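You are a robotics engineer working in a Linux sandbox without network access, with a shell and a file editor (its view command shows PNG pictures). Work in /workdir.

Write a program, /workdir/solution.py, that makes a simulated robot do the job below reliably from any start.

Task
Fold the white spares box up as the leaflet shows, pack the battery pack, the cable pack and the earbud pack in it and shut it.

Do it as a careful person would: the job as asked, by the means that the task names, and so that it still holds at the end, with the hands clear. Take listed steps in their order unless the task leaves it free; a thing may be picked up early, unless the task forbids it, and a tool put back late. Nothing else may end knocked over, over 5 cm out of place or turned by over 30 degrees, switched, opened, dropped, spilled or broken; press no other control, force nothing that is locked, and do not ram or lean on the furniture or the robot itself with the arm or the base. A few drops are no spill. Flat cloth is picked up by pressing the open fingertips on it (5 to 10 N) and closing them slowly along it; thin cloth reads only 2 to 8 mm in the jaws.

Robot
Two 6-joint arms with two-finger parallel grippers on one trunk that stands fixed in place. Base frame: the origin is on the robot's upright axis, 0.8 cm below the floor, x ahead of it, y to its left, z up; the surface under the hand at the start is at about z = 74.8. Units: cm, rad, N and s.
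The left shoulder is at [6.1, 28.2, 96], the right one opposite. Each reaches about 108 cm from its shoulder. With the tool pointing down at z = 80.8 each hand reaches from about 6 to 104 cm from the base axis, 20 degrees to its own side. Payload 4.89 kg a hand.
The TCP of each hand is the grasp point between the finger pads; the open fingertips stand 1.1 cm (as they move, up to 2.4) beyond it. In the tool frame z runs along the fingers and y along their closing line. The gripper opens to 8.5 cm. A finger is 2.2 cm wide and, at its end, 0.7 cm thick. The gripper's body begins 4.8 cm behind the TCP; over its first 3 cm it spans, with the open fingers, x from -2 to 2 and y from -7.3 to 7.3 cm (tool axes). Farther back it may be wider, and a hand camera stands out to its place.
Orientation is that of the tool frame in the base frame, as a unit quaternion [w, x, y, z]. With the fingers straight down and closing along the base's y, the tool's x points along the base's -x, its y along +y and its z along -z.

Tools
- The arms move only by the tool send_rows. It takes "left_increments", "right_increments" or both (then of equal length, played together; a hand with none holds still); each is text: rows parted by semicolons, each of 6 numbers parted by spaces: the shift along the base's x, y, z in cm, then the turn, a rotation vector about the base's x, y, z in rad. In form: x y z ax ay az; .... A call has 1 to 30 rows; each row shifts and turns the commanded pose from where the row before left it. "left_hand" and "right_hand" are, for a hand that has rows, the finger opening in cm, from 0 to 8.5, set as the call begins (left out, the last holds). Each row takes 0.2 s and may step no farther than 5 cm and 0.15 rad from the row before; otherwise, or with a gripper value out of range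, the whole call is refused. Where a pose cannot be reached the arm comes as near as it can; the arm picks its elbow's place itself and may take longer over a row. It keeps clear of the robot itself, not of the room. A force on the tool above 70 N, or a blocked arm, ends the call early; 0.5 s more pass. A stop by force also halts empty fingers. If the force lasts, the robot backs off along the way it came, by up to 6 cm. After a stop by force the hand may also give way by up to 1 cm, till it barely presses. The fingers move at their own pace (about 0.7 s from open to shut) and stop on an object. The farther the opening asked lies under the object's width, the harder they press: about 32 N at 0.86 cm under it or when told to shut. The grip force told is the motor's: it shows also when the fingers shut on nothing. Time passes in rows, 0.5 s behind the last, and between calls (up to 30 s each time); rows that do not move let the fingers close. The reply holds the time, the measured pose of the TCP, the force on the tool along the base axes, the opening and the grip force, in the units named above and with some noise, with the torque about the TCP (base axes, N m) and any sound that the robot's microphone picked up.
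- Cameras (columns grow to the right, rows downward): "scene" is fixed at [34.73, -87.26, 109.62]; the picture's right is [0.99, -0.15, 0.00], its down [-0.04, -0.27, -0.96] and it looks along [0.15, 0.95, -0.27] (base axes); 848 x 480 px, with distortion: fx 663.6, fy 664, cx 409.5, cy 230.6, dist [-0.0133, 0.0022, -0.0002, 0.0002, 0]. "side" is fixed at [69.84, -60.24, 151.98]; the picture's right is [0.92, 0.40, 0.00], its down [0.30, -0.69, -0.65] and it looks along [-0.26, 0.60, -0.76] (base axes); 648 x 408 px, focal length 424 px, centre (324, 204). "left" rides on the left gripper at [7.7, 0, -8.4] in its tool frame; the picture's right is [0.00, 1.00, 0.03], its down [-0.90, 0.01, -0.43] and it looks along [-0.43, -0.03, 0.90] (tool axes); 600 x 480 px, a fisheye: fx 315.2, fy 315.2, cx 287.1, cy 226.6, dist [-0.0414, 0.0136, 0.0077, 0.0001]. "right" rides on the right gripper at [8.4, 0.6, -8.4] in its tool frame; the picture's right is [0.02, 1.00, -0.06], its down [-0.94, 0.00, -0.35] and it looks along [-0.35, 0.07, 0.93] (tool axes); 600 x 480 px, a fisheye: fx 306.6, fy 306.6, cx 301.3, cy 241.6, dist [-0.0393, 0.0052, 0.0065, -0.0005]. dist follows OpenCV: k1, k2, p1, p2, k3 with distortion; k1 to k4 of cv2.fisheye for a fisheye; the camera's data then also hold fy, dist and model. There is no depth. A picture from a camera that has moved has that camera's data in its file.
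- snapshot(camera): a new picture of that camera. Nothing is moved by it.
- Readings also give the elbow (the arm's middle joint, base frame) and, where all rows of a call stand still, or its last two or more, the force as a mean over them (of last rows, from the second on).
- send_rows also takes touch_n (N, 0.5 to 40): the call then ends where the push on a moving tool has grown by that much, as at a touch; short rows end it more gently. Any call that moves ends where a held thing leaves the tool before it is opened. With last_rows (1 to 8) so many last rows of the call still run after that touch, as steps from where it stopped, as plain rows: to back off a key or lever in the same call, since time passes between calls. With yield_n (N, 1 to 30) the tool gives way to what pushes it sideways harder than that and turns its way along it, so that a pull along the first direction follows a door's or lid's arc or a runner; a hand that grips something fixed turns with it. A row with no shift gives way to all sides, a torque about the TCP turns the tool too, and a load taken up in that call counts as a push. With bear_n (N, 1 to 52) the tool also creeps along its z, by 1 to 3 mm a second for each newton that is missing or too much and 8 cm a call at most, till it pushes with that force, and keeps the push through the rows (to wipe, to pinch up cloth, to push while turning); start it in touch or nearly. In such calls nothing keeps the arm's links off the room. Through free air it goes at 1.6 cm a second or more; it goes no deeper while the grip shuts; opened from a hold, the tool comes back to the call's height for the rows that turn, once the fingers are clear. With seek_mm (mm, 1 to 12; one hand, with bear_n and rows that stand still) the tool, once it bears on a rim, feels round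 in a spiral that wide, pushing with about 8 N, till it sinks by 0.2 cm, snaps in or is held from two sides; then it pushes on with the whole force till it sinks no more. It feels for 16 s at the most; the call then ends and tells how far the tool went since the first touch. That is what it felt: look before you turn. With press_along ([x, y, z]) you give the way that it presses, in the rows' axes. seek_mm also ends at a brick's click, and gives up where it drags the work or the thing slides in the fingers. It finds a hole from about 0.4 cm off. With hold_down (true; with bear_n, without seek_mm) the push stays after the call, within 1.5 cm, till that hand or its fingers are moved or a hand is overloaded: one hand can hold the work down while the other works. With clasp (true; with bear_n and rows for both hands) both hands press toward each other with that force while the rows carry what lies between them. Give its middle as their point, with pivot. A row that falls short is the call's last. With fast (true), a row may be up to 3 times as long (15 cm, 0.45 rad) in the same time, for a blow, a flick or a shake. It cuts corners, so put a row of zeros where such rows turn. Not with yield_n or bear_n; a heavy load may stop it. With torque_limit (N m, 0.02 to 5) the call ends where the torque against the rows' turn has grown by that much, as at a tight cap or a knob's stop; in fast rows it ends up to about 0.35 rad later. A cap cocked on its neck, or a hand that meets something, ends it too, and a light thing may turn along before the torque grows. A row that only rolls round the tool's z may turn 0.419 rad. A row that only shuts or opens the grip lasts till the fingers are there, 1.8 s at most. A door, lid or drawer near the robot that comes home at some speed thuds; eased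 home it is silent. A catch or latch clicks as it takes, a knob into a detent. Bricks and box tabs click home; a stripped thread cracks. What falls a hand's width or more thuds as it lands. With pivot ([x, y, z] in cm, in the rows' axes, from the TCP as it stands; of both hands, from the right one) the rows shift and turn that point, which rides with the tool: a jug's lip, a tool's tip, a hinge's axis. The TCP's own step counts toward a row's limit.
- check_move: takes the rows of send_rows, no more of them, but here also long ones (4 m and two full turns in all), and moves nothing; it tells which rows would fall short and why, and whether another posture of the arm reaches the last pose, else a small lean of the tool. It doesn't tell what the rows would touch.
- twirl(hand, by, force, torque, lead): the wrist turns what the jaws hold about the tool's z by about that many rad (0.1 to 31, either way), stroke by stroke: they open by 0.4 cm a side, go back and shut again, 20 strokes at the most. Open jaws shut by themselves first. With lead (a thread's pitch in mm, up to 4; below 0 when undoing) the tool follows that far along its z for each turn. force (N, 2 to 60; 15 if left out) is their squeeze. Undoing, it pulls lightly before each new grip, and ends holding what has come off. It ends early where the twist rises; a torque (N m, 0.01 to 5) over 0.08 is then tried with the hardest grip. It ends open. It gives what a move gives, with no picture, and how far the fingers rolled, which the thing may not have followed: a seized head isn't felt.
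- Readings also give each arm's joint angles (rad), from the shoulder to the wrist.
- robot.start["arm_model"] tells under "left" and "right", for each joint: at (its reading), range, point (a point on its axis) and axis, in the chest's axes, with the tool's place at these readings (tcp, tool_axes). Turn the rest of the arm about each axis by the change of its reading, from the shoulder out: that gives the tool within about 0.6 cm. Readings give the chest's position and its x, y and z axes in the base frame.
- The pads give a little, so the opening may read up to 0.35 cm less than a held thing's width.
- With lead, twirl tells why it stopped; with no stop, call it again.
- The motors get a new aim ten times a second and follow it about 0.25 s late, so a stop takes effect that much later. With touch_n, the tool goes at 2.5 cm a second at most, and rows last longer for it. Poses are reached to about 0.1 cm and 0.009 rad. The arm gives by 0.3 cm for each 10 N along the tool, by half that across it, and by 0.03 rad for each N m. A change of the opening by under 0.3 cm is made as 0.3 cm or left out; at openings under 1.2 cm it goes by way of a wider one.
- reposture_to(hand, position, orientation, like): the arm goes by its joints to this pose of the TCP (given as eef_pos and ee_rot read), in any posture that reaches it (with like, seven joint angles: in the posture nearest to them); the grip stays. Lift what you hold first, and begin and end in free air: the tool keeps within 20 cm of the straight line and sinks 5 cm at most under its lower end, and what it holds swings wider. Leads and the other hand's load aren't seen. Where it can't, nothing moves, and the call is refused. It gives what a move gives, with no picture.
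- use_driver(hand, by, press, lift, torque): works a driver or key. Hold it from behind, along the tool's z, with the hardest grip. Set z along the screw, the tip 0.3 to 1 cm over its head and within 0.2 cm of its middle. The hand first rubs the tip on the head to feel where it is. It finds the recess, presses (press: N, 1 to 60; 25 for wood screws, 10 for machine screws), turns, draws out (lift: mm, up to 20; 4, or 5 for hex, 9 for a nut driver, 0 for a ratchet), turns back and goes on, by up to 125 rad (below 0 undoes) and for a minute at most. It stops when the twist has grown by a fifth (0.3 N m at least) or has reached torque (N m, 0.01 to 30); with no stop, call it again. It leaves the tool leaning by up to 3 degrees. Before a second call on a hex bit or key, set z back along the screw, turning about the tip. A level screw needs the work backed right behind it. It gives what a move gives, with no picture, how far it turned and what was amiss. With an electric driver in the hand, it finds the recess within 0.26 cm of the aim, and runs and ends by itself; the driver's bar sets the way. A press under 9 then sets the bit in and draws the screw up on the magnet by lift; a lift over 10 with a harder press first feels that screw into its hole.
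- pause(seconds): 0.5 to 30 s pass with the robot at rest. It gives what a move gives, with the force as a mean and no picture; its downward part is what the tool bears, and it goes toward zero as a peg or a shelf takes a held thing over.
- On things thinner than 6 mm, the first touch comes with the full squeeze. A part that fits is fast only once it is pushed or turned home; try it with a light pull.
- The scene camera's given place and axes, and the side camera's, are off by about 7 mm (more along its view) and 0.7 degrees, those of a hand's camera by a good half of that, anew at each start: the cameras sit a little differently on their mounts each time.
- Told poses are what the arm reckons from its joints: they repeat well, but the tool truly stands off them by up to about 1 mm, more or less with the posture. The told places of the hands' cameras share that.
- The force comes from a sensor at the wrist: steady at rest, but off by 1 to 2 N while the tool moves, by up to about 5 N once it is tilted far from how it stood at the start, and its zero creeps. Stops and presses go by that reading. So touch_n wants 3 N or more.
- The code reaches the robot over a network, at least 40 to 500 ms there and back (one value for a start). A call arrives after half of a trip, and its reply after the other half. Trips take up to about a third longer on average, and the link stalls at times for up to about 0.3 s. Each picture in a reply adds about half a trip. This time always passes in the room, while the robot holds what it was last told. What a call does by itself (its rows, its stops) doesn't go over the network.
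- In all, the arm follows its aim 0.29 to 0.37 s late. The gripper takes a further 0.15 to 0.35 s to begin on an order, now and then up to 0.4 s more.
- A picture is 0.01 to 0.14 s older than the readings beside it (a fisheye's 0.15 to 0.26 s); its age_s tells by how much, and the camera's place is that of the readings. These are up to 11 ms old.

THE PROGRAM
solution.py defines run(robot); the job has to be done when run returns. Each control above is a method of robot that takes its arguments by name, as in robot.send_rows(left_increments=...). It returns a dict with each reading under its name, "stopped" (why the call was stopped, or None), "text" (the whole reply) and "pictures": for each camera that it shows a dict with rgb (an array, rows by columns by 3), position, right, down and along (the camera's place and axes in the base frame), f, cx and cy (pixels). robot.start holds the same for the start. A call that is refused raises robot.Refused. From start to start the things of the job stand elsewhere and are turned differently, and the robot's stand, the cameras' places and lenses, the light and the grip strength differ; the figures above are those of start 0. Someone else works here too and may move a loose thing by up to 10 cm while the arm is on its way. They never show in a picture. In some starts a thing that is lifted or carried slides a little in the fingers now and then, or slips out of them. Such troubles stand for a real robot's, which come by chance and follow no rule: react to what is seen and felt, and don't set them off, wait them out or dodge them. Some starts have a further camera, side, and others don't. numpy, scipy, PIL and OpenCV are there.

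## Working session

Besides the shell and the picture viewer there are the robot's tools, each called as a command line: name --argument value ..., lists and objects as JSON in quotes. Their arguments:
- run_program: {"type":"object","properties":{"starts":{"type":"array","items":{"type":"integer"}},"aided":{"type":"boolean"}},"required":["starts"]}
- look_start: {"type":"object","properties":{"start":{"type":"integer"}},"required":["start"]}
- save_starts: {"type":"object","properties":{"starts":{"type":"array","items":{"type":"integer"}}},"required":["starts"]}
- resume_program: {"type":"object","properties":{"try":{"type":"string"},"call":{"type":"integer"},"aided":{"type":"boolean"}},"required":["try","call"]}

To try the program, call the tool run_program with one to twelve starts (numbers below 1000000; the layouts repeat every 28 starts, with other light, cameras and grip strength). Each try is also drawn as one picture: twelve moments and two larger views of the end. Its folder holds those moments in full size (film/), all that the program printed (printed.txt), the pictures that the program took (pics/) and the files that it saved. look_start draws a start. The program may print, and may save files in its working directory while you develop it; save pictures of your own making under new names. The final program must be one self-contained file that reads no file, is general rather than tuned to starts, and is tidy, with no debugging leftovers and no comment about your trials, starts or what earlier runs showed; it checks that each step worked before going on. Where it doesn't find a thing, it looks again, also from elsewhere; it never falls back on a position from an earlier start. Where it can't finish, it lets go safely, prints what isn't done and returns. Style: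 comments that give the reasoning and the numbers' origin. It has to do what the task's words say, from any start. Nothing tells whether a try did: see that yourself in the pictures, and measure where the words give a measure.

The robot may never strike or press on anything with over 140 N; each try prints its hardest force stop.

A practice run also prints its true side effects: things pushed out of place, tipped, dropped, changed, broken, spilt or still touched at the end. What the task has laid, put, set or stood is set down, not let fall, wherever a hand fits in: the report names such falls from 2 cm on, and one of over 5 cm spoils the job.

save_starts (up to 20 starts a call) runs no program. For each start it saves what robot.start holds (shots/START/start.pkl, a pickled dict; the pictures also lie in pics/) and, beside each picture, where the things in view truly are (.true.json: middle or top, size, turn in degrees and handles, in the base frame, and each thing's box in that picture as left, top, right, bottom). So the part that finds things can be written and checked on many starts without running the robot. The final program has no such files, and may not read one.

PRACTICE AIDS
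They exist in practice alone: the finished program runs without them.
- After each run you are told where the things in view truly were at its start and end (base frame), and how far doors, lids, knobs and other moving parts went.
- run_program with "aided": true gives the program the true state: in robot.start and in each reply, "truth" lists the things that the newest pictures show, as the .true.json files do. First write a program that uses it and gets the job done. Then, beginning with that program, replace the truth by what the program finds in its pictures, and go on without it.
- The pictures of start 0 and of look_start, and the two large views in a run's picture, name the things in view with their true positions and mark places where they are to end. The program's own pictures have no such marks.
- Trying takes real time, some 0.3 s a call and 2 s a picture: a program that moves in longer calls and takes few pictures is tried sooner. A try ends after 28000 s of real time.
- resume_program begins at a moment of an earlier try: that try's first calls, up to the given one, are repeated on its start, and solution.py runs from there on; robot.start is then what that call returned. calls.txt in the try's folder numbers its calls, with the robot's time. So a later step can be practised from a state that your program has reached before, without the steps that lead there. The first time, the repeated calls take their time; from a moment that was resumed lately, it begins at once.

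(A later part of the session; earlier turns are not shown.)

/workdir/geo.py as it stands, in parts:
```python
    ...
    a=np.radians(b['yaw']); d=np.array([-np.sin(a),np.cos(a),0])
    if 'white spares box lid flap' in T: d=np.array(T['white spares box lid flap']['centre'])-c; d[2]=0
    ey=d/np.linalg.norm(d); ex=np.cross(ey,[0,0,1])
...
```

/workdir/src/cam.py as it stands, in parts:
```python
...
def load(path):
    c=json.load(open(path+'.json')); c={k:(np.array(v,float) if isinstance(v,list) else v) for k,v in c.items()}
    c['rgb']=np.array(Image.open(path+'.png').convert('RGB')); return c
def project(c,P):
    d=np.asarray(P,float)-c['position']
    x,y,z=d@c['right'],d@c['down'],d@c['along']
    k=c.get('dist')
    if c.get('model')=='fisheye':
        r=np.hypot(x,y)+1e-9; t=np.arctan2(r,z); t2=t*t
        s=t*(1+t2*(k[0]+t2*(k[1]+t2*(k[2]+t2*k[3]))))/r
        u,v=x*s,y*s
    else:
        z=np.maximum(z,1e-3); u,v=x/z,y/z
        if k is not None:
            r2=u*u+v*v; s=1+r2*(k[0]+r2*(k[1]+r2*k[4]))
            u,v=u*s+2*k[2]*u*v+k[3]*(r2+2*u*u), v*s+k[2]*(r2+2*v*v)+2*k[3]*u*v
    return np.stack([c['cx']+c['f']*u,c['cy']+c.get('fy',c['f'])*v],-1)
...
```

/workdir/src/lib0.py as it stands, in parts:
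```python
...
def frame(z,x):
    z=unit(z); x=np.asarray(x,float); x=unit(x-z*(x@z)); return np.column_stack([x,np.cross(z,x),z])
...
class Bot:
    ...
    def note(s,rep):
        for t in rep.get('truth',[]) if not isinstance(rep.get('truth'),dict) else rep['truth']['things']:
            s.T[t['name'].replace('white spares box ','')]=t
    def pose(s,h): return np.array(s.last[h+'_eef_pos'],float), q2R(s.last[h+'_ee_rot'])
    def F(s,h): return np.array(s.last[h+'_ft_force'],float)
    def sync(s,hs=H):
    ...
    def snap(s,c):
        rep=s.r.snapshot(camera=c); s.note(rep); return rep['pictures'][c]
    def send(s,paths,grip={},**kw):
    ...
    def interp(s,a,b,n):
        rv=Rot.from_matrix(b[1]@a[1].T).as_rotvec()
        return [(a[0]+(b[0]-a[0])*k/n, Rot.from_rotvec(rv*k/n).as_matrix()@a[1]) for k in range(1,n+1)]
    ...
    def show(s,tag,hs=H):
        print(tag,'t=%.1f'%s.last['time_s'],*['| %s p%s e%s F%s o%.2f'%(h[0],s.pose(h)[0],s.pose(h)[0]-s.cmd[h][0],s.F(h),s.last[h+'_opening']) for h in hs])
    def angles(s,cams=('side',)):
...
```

View /workdir/v/a.png

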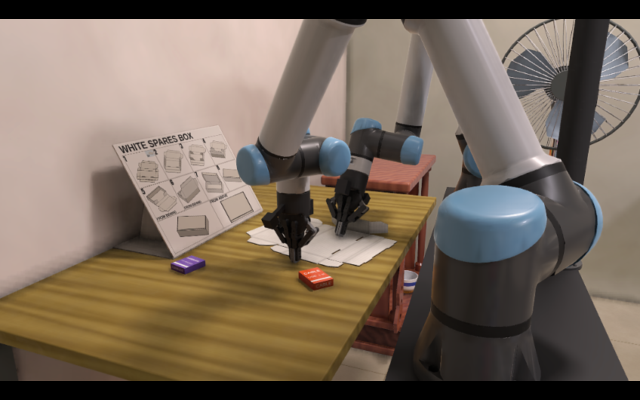

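```bash
cd /workdir
cat > src/sim.py <<'E'
"""Local stand-in for the robot: my own MuJoCo model of card, grippers and arms, from measurements."""
import numpy as np, mujoco, cv2
from scipy.spatial.transform import Rotation as Rot
H=('left','right'); X,Y,Z=np.eye(3)
def mir(p): return [(-x,y) for x,y in p]
def sym(p): return p+mir(p)[::-1]
EF=[(10.48,-5.32),(13.87,-5.32),(13.87,-8.5),(12.88,-10.38),(10.48,-10.38)]
EB=[(10.48,5.32),(13.87,5.32),(13.87,7.95),(12.88,9.9),(10.48,9.9)]
SD=[(10.15,-5.35),(14.07,-5.35),(14.07,5.35),(10.15,5.35)]
WG=[(9.7,10.17),(10.7,10.54),(11.7,11.55),(12.78,13.43),(12.78,17.93),(9.7,19.06)]
# name: parent, pivot, axis, polygon, crease length
PAN={'floor':(None,(0,0),None,sym([(10.15,-5.65),(10.15,5.65)]),0),
'front wall':('floor',(0,-5.65),(-1,0,0),sym([(10.2,-5.65),(10.2,-9.57)]),20.3),
'wall top':('front wall',(0,-9.57),(-1,0,0),sym([(9.86,-9.57),(9.86,-10.25)]),19.7),
'inner wall':('wall top',(0,-10.25),(-1,0,0),sym([(9.86,-10.25),(9.59,-13.95)]),19.7),
'back wall':('floor',(0,5.65),(1,0,0),sym([(10.2,5.65),(10.2,9.57)]),20.3),
'lid':('back wall',(0,9.57),(1,0,0),sym([(9.7,9.57),(9.7,19.84)]),19.4),
'lid flap':('lid',(0,19.84),(1,0,0),sym([(9.22,19.84),(8.04,22.85)]),18.4)}
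for n,s,f in (('right',1,list),('left',-1,mir)):
    PAN[n+' side']=('floor',(s*10.15,0),(0,-s,0),f(SD),10.64)
    PAN[n+' front ear']=(n+' side',(s*12.17,-5.32),(-1,0,0),f(EF),3.4)
    PAN[n+' back ear']=(n+' side',(s*12.17,5.32),(1,0,0),f(EB),3.4)
    PAN[n+' lid wing']=('lid',(s*9.7,14.7),(0,-s,0),f(WG),8.9)
def tipz(w): return 2.39-5.694+np.sqrt(5.715**2-(w/2-.49)**2)
def S(v,k=.01): return ' '.join('%.6f'%(a*k) for a in np.ravel(v))
def wq(R): return np.roll(Rot.from_matrix(R).as_quat(),1)
def ik(h,p,R):
    """points along the arm and its joint angles (the elbow-up posture of the start)"""
    s=1 if h=='left' else -1; B=np.array([6,42.*s,96]); z=R[:,2]; w=p-24.2*z; d=w-B
    a=np.arctan2(d[1],d[0])+s*np.arcsin(min(1,13.39/np.hypot(*d[:2])))
    f=np.array([np.cos(a),np.sin(a),0]); n=np.cross(Z,f)
    a5=np.cross(z,n); sing=np.linalg.norm(a5); a5/=sing
    p5=w-10*a5; u,v=(p5-B)@f,(p5-B)[2]; L=np.hypot(u,v); l1,l2=42.5,39.2
    q1=np.arctan2(u,v)-np.arccos(np.clip((L*L+l1*l1-l2*l2)/(2*L*l1),-1,1))
    el=B+l1*(f*np.sin(q1)+Z*np.cos(q1)); p4=B+f*u+Z*v
    q6=np.arctan2(np.cross(-a5,R[:,0])@z,-a5@R[:,0])
    q3=np.pi-np.arccos(np.clip((l1*l1+l2*l2-L*L)/(2*l1*l2),-1,1))
    ok=L<l1+l2-.5 and abs(q6)<3.0 and sing>.25 and q3<2.83
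    m=-s*n
    caps=[(B+m*13.8,el+m*13.8,6.),(el+m*15,el-m*1,6.),(el+m*.7,p4+m*.7,4.5),(p4-m*1.5,p5,4.2),(p5-a5*2,w,4.2),(w-z*2,w+z*8,4.2)]
    return caps,ok,(L,q6,sing,q3)
def links(w):
    """boxes (centre y,z, angle, half length, half x, half thickness) of one finger's moving links, tool frame"""
    T=tipz(w); P=np.array([w/2+.78,T-4.45]); K=np.array([1.27,-7.75]); O=P+[1.79,-.65]
    d=P-K; a=np.arctan2(d[1],d[0])-np.arctan2(4.304,3.76); Dv=np.array([3.06,-8.4])
    C=Dv+3.17*np.array([np.cos(a-.119),np.sin(a-.119)]); out=[]
    for u,v,hx in ((K,P,1.95),(Dv,C,1.3),(C,O,1.35)):
        out.append(((u+v)/2,np.arctan2(*(v-u)[::-1]),np.linalg.norm(v-u)/2+.5,hx,.6))
    return out
class Refused(Exception): pass
class Sim:
    Refused=Refused
    def __init__(s,box=(45,0,-90),packs=((45,25,30),(55,25,100),(50,-25,0)),z0=74.,kx=1.,ky=1.,back=1.,mu_card=.4,mu=.7,latch=True,log=None):
        s.z0=z0; s.back=back; s.latch=latch; s.frames=[]; s.minclear={}; s.tag=''
        mesh=''
        def body(n):
            nonlocal mesh
            par,pv,ax,poly,L=PAN[n]; o=np.subtract(pv,PAN[par][1]) if par else None
            mesh+=f'<mesh name="{n}" vertex="{S([(x-pv[0],y-pv[1],z) for x,y in poly for z in (-.14,.14)])}"/>'
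            j=f'<joint name="{n}" axis="{S(ax,1)}" armature="2e-5" damping="{L*3e-4}" range="-178 178"/>' if par else '<freejoint name="box"/>'
            pos=f'pos="{S([*o,0])}"' if par else f'pos="{S([box[0],box[1],z0+.14])}" euler="0 0 {box[2]}"'
            g=f'<geom name="{n}" type="mesh" mesh="{n}" density="180" friction="{mu_card}" contype="1" conaffinity="7" rgba=".95 .95 .9 1"/>'
            return f'<body name="{n}" {pos}>{j}{g}'+''.join(body(k) for k in PAN if PAN[k][0]==n)+'</body>'
        W=body('floor'); act=''
        for i,p in enumerate(packs):
            W+=f'<body name="pack{i}" pos="{S([p[0],p[1],z0+.8])}" euler="0 0 {p[2]}"><freejoint/><geom name="pack{i}" type="box" size=".024 {.035-.003*i} .008" mass=".03" friction=".5" contype="1" conaffinity="7" rgba="{["0 .7 .2","1 .4 0",".5 .1 .8"][i]} 1"/></body>'
        for h,ct in zip(H,(2,4)):
            c=f'contype="{ct}" conaffinity="{6-ct}" priority="2" friction="{mu}"'; col='rgba=".35 .35 .5 1"' if h=='left' else 'rgba=".5 .35 .35 1"'
            bx=lambda n,p,sz,m=0:f'<geom name="{h} {n}" type="box" pos="{S(p)}" size="{S(sz)}" mass="{m}" {c} {col}/>'
            W+=f'<body name="{h}" gravcomp="1"><inertial pos="0 0 0" mass="1" diaginertia=".004 .004 .004"/>'+''.join(f'<joint name="{h}{k}" type="slide" axis="{S(np.eye(3)[k],1)}" stiffness="3500" damping="100"/>' for k in range(3))
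            W+=f'<joint name="{h}3" type="ball" stiffness="33" damping=".7"/>'
            W+=bx('palm',(0,0,-7.3),(2,3,1.5))+f'<geom name="{h} base" type="cylinder" pos="0 0 -.125" size=".04 .04" {c} {col}/>'+bx('cam',(9.3,.3,-9.9),(2,2,2))+bx('bracket',(6,0,-11),(2.5,1.2,1))+bx('plug',(-4,0,-10),(1.3,1.5,2.5))
            for k,sg in enumerate((1,-1)):
                for i in range(3): W+=bx(f'link{k}{i}',(0,1,-7),(2,4,1))
                W+=f'<body name="{h}f{k}" gravcomp="1"><joint name="{h}y{k}" type="slide" axis="0 {sg} 0" damping="150" armature=".2" range="0 .0425"/><joint name="{h}z{k}" type="slide" axis="0 0 1" stiffness="60000" damping="200" armature=".2"/>'
                W+=bx(f'pad{k}',(0,sg*.35,-1.875),(1.1,.35,1.875),.02)+bx(f'back{k}',(0,sg*1.,-2.3),(.75,.33,1.6))+bx(f'fol{k}',(0,sg*1.65,-4.75),(.75,1.5,.9))+'</body>'
                act+=f'<position name="{h}{k}" joint="{h}y{k}" kp="30000" forcerange="-30 30"/>'
            W+='</body>'
            for i in range(6): W+=f'<body name="{h}a{i}" mocap="true"><geom name="{h} arm{i}" type="capsule" size=".06 .25" contype="0" conaffinity="0" rgba=".5 .7 .8 1"/></body>'
        eq=''.join(f'<joint joint1="{h}y0" joint2="{h}y1" solref=".003 1" solimp=".99 .999 .001"/>' for h in H)
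        eq+=''.join(f'<joint name="l {n}" joint1="{n}" polycoef="1.5708 0 0 0 0" active="false"/>' for n in ('front wall','wall top','inner wall'))
        ex=''.join(f'<exclude body1="{h}f0" body2="{h}f1"/>' for h in H)
        s.m=m=mujoco.MjModel.from_xml_string(f'''<mujoco><option timestep=".001" integrator="implicitfast" cone="elliptic" impratio="30"><flag midphase="disable"/></option>
        <default><geom solref=".003 1" solimp=".98 .999 .0005"/></default><asset>{mesh}</asset><worldbody><geom name="table" type="plane" pos="0 0 {z0/100}" size="2 2 1" friction=".5" priority="1" contype="7" conaffinity="7" rgba=".7 .55 .3 1"/>{W}</worldbody><actuator>{act}</actuator><equality>{eq}</equality><contact>{ex}</contact></mujoco>''')
        s.d=d=mujoco.MjData(m); s.N=[n for n in PAN if n!='floor']
        for g in range(m.ngeom):
            if 'link' in m.geom(g).name: m.geom_sameframe[g]=0
        s.J=np.array([m.joint(n).id for n in s.N]); s.Q=m.jnt_qposadr[s.J]
        s.L=np.array([PAN[n][4]*(kx if PAN[n][2][0] else ky) for n in s.N]); s.mx=np.zeros(len(s.N)); s.rest=s.mx.copy()
        D=np.diag([-1.,1,-1]); s.cmd={'left':(np.array([55.,28,100]),D),'right':(np.array([55.,-22,100]),D)}
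        s.w={h:8.5 for h in H}; s.wt=dict(s.w); s.sound=[]
        s.G={h:[g for g in range(m.ngeom) if m.geom(g).name.startswith(h) and m.geom(g).name not in PAN] for h in H}
        for h in H: s.put(h,*s.cmd[h],8.5)
        s.tick(s.cmd); s.start=s.reply()
    def put(s,h,p,R,w):
        a=s.m.joint(h+'0').qposadr[0]; s.d.qpos[a:a+3]=p/100; s.d.qpos[a+3:a+7]=wq(R)
        for k in (0,1): s.d.joint(f'{h}y{k}').qpos=w/200; s.d.joint(f'{h}z{k}').qpos=tipz(w)/100
        s.shape(h); s.arm(h)
    def pose(s,h):
        a=s.m.joint(h+'0').qposadr[0]; q=s.d.qpos[a:a+7]; return q[:3]*100,Rot.from_quat(np.roll(q[3:],-1)).as_matrix()
    def opening(s,h): return float(s.d.joint(h+'y0').qpos[0]+s.d.joint(h+'y1').qpos[0])*100
    def shape(s,h):
        w=s.opening(h); m=s.m
        for k,sg in enumerate((1,-1)):
            m.qpos_spring[m.joint(f'{h}z{k}').qposadr[0]]=tipz(w)/100
            for i,(c,a,l,hx,t) in enumerate(links(w)):
                g=m.geom(f'{h} link{k}{i}'); g.pos=[0,sg*c[0]/100,c[1]/100]; g.size=[hx/100,l/100,t/100]; g.quat=[np.cos(a/2),sg*np.sin(a/2),0,0]
    def arm(s,h):
        caps,ok,info=ik(h,*s.pose(h))
        for i,(a,b,r) in enumerate(caps):
            k=s.m.body(f'{h}a{i}').mocapid[0]; s.d.mocap_pos[k]=(a+b)/200; q=np.zeros(4); mujoco.mju_quatZ2Vec(q,(b-a)/np.linalg.norm(b-a)); s.d.mocap_quat[k]=q
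            s.m.geom(f'{h} arm{i}').size[:2]=r/100,np.linalg.norm(b-a)/200
        if not ok: s.warn('IK '+h,-1,np.round(info,2))
    def warn(s,k,v,what):
        k=(s.tag,k)
        if k not in s.minclear or v<s.minclear[k][0]: s.minclear[k]=(round(v,2),what)
    def check(s):
        m,d=s.m,s.d
        for h in H: s.arm(h)
        mujoco.mj_kinematics(m,d); a,b=np.array(s.G['left']),np.array(s.G['right'])
        near=np.linalg.norm(d.geom_xpos[a][:,None]-d.geom_xpos[b],axis=2)-m.geom_rbound[a][:,None]-m.geom_rbound[b]<.02
        for i,j in zip(*np.nonzero(near)):
            v=mujoco.mj_geomDistance(m,d,a[i],b[j],.03,None)*100
            if v<1.5 and v!=0: s.warn('hands',v,(m.geom(a[i]).name,m.geom(b[j]).name))
        for c in d.contact:
            n=[m.geom(g).name for g in c.geom]
            for k in (0,1):
                if (c.geom[k] in s.G['left'] or c.geom[k] in s.G['right']) and 'pad' not in n[k] and n[k][-5:-1]!='back': s.warn('touch '+n[1-k],0,n[k])
        for h in H:
            s.warn('force',-np.linalg.norm(s.F(h)),h) if np.linalg.norm(s.F(h))>45 else 0
            for g in s.G[h]:
                if any(k in m.geom(g).name for k in ('arm','cam','plug','base','link')):
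                    v=mujoco.mj_geomDistance(m,d,0,g,.03,None)*100
                    if v<1: s.warn('table',v,m.geom(g).name)
    def F(s,h):
        f=np.zeros(3); o=np.zeros(6); G=s.G[h]
        for i,c in enumerate(s.d.contact):
            sg=(c.geom[1] in G)-(c.geom[0] in G)
            if sg: mujoco.mj_contactForce(s.m,s.d,i,o); f+=sg*(o[:3]@c.frame.reshape(3,3))
        return f
    def tick(s,aim):
        m,d=s.m,s.d
        for h in H:
            p,R=aim[h]; a=m.joint(h+'0').qposadr[0]; m.qpos_spring[a:a+3]=p/100; m.qpos_spring[a+3:a+7]=wq(R)
            if s.w[h]!=s.wt[h] or abs(d.joint(h+'y0').qvel[0])>1e-3 or d.time==0: s.shape(h)
            s.w[h]+=np.clip(s.wt[h]-s.w[h],-.3,.3); d.ctrl[2*H.index(h):2*H.index(h)+2]=(s.w[h]-.2*(s.w[h]==0))/200
        for _ in range(5):
            q=np.degrees(d.qpos[s.Q]); s.mx=np.maximum(s.mx,abs(q))
            My=np.interp(s.mx,[0,12,28,70,180],[1.1,1.12,1.55,1.28,1.28])*s.L/100
            sb=np.interp(s.mx,[0,12,28,71,130,145,180],[11.7,11.8,20*s.back,38*s.back,65*s.back,69*s.back,72*s.back])
            s.rest=np.clip(s.rest,q-sb,q+sb); m.jnt_stiffness[s.J]=My/np.radians(sb); m.qpos_spring[s.Q]=np.radians(s.rest)
            mujoco.mj_step(m,d,5)
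        if s.latch and not d.eq_active[2] and abs(q[0]-90)<6 and abs(q[:3].sum()-270)<6: d.eq_active[2:5]=1; s.sound.append('a click')
    def send_rows(s,left_increments=None,right_increments=None,left_hand=None,right_hand=None,touch_n=None,bear_n=None,hold_down=False,press_along=None):
        rows={h:np.array([[float(v) for v in r.split()] for r in t.split(';')]) for h,t in zip(H,(left_increments,right_increments)) if t}
        for h,w in zip(H,(left_hand,right_hand)):
            if w is not None: assert h in rows and 0<=w<=8.5; s.wt[h]=w
        n=len(next(iter(rows.values())))
        for r in rows.values():
            if len(r)!=n or n>30 or np.linalg.norm(r[:,:3],axis=1).max()>5 or np.linalg.norm(r[:,3:],axis=1).max()>.15: raise Refused('rows')
        F0={h:s.F(h) for h in rows}; stop=None
        for i in range(n):
            k=8 if not touch_n else int(max(8,max(np.linalg.norm(r[i,:3]) for r in rows.values())*16))
            for _ in range(k):
                for h,r in rows.items():
                    p,R=s.cmd[h]; p=p+r[i,:3]/k
                    if bear_n:
                        u=np.array(press_along,float) if press_along is not None else R[:,2]; u=u/np.linalg.norm(u)
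                        p=p+u*np.clip((bear_n+s.F(h)@u)*.1,-1.6,1.6)*.025
                    s.cmd[h]=(p,Rot.from_rotvec(r[i,3:]/k).as_matrix()@R if r[i,3:].any() else R)
                s.tick(s.cmd)
                if touch_n:
                    for h,r in rows.items():
                        if r[i,:3].any():
                            u=r[i,:3]/np.linalg.norm(r[i,:3])
                            if (F0[h]-s.F(h))@u>touch_n:
                                stop=f'stopped in row {i+1} ({h} hand): the force on the tool changed by as much as was asked'
                                s.cmd[h]=(s.cmd[h][0]+u*((s.pose(h)[0]-s.cmd[h][0])@u),s.cmd[h][1])
                if stop: break
            s.check()
            for h in H:
                if np.linalg.norm(s.F(h))>70: stop=f'stopped in row {i+1} ({h} hand): the force on the tool passed its limit'; s.cmd[h]=s.pose(h)
            if stop: break
        return s.pause(.4,stop)
    def pause(s,seconds,stop=None):
        for _ in range(int(min(seconds,1)*40)): s.tick(s.cmd)
        for _ in range(40):
            if all(abs(s.w[h]-s.wt[h])<1e-6 for h in H): break
            s.tick(s.cmd)
        s.check(); return s.reply(stop)
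    def snapshot(s,camera): r=s.reply(); r['pictures']={camera:None}; return r
    def check_move(s,**k): return {'text':''}
    def reply(s,stop=None):
        r={'stopped':stop,'time_s':s.d.time,'pictures':{},'text':''}
        if s.sound: r['sound']=', '.join(s.sound); r['text']='sound: '+r['sound']; s.sound=[]
        for h in H:
            p,R=s.pose(h); r.update({h+'_eef_pos':list(p),h+'_ee_rot':list(wq(R)),h+'_ft_force':list(s.F(h)),h+'_opening':s.opening(h),h+'_grip_force':abs(s.d.actuator(h+'0').force[0])})
        def th(n,b):
            R=s.d.body(b).xmat.reshape(3,3); return {'name':n,'centre':[round(float(v),2) for v in s.d.body(b).xpos*100],'yaw':round(float(np.degrees(np.arctan2(R[1,0],R[0,0]))),1),'tilt':round(float(np.degrees(np.arccos(min(1,R[2,2]))))),'size':[4.8,7,1.6]}
        r['truth']=[th('white spares box','floor')]+[th(n+' pack',f'pack{i}') for i,n in enumerate(('battery','cable','earbud'))]+[{'name':'white spares box '+n,'now':round(float(np.degrees(s.d.joint(n).qpos[0])),1)} for n in s.N]
        return r
    def rays(s,eye,V):
        sh=V.shape[:2]; V=np.ascontiguousarray((V/np.linalg.norm(V,axis=2,keepdims=True)).reshape(-1,3)); n=len(V)
        g=np.zeros(n,np.int32); dist=np.zeros(n); nor=np.zeros(n*3); mujoco.mj_kinematics(s.m,s.d)
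        mujoco.mj_multiRay(s.m,s.d,np.array(eye,float)/100,V.ravel(),None,1,-1,g,dist,nor,n,10)
        return g.reshape(sh),nor.reshape(*sh,3)
    def view(s,at,az,el,span=30,size=(420,320),text='',arms=False):
        for h in H:
            s.arm(h)
            if not arms:
                for i in range(4): s.d.mocap_pos[s.m.body(f'{h}a{i}').mocapid[0]]=[0,0,-5]
        az,el=np.radians([az,el]); f=-np.array([np.cos(el)*np.cos(az),np.cos(el)*np.sin(az),np.sin(el)]); r=np.cross(f,Z); r/=np.linalg.norm(r); dn=np.cross(f,r)
        u,v=np.meshgrid((np.arange(size[0])-size[0]/2)*span/size[0],(np.arange(size[1])-size[1]/2)*span/size[0])
        g,nor=s.rays(np.array(at)-f*150,f*150+u[...,None]*r+v[...,None]*dn)
        im=s.m.geom_rgba[g][...,:3]*(.55+.3*abs(nor@f)+.15*(nor@[.5,.3,.8]))[...,None]*255; im[g<0]=200
        im[(g!=np.roll(g,1,0))|(g!=np.roll(g,1,1))]*=.5
        im=np.ascontiguousarray(im.clip(0,255).astype(np.uint8)); cv2.putText(im,text,(4,14),0,.45,(0,0,160),1); return im
def sheet(ims,path,cols=4):
    ims=list(ims); cols=min(cols,len(ims)); ims+= [ims[0]*0]*(-len(ims)%cols)
    cv2.imwrite(path,np.vstack([np.hstack(ims[i:i+cols]) for i in range(0,len(ims),cols)])[...,::-1])
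E
cat > src/ov.py <<'E'
import sys; sys.path.insert(0,'src')
from sim import *; from cam import *
import pickle
s=Sim()
def camrays(c):
    h,w=c['rgb'].shape[:2]; u,v=np.meshgrid(np.arange(w)+.5,np.arange(h)+.5); x=(u-c['cx'])/c['f']; y=(v-c['cy'])/c['f']
    if c.get('model')=='fisheye':
        r=np.hypot(x,y); t=r.copy(); k=c['dist']
        for _ in range(8): t=r/(1+k[0]*t**2+k[1]*t**4+k[2]*t**6+k[3]*t**8)
        x,y,z=x/r*np.sin(t),y/r*np.sin(t),np.cos(t)
    else: z=np.ones_like(x)
    return x[...,None]*c['right']+y[...,None]*c['down']+z[...,None]*c['along']
def ov(c,hide=None):
    e=c['position']; V=camrays(c)
    if hide: g=s.m.geom(hide+' cam'); old=g.size.copy(); g.size=[1e-4]*3
    g_,_=s.rays(e,V)
    if hide: g.size=old
    g=np.where(np.isin(g_,s.G['left']+s.G['right']),g_,-1)
    im=(255*(c['rgb']/255.)**.5).astype(np.uint8); im[(g!=np.roll(g,1,0))|(g!=np.roll(g,1,1))]=(0,255,0); return im
ims=[]
for st,cam in ((10,'side'),(19,'side')):
    d=pickle.load(open(f'shots/{st}/start.pkl','rb'))
    for h in H: s.put(h,np.array(d[h+'_eef_pos']),Rot.from_quat(np.roll(d[h+'_ee_rot'],-1)).as_matrix(),8.5)
    ims.append(cv2.resize(ov(d['pictures'][cam])[:320,:400],(600,480)))
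s.put('left',np.array([45.,2,100]),np.column_stack([Z,np.cross(-Y,Z),-Y]),3); s.put('right',np.array([50.,-1,100]),np.diag([-1.,1,-1]),8.5)
ims+=[ov(load('runs/007_start8/pics/102_right'),'right'),ov(load('runs/007_start8/pics/103_left'),'left')]
sheet(ims,'v/a.png',2)
E
time python3 src/ov.py
```

```text
real	0m1.086s
user	0m1.038s
sys	0m0.109s
```

View /workdir/v/a.png

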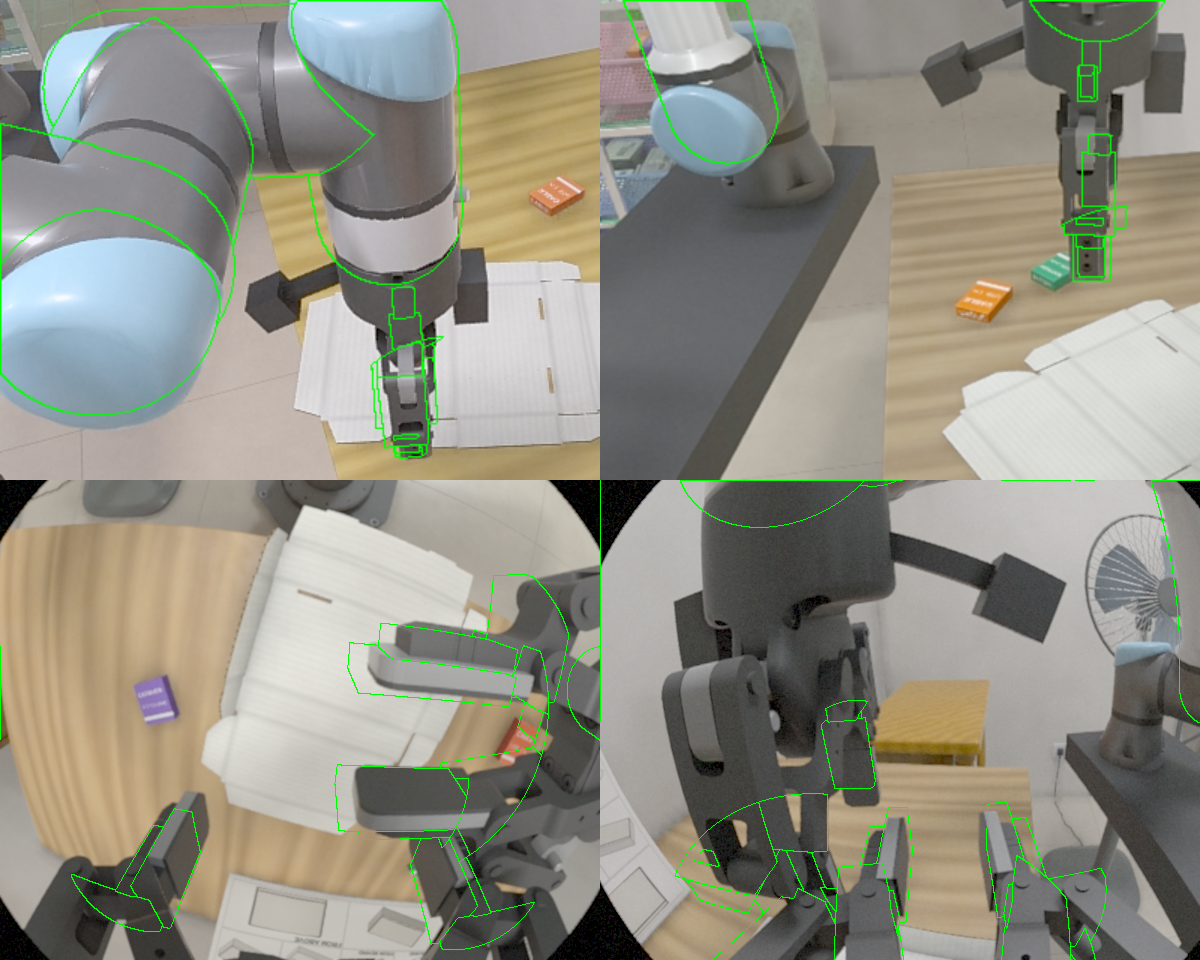

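```bash
cd /workdir && python3 - <<'E'
s=open('src/sim.py').read()
s=s.replace("        for g in range(m.ngeom):\n            if 'link'","        for h in H: m.bvh_aabb[m.body_bvhadr[m.body(h).id],3:]=.3\n        for g in range(m.ngeom):\n            if 'link'")
s=s.replace("(p4-m*1.5,p5,4.2),(p5-a5*2,w,4.2),(w-z*2,w+z*8,4.2)","(p4-m*3,p5,4.5),(p5-a5*3,w,4.3),(w-z*3,w+z*8,4.3)")
open('src/sim.py','w').write(s)
E
python3 src/ov.py
```

```text
(no output)
```

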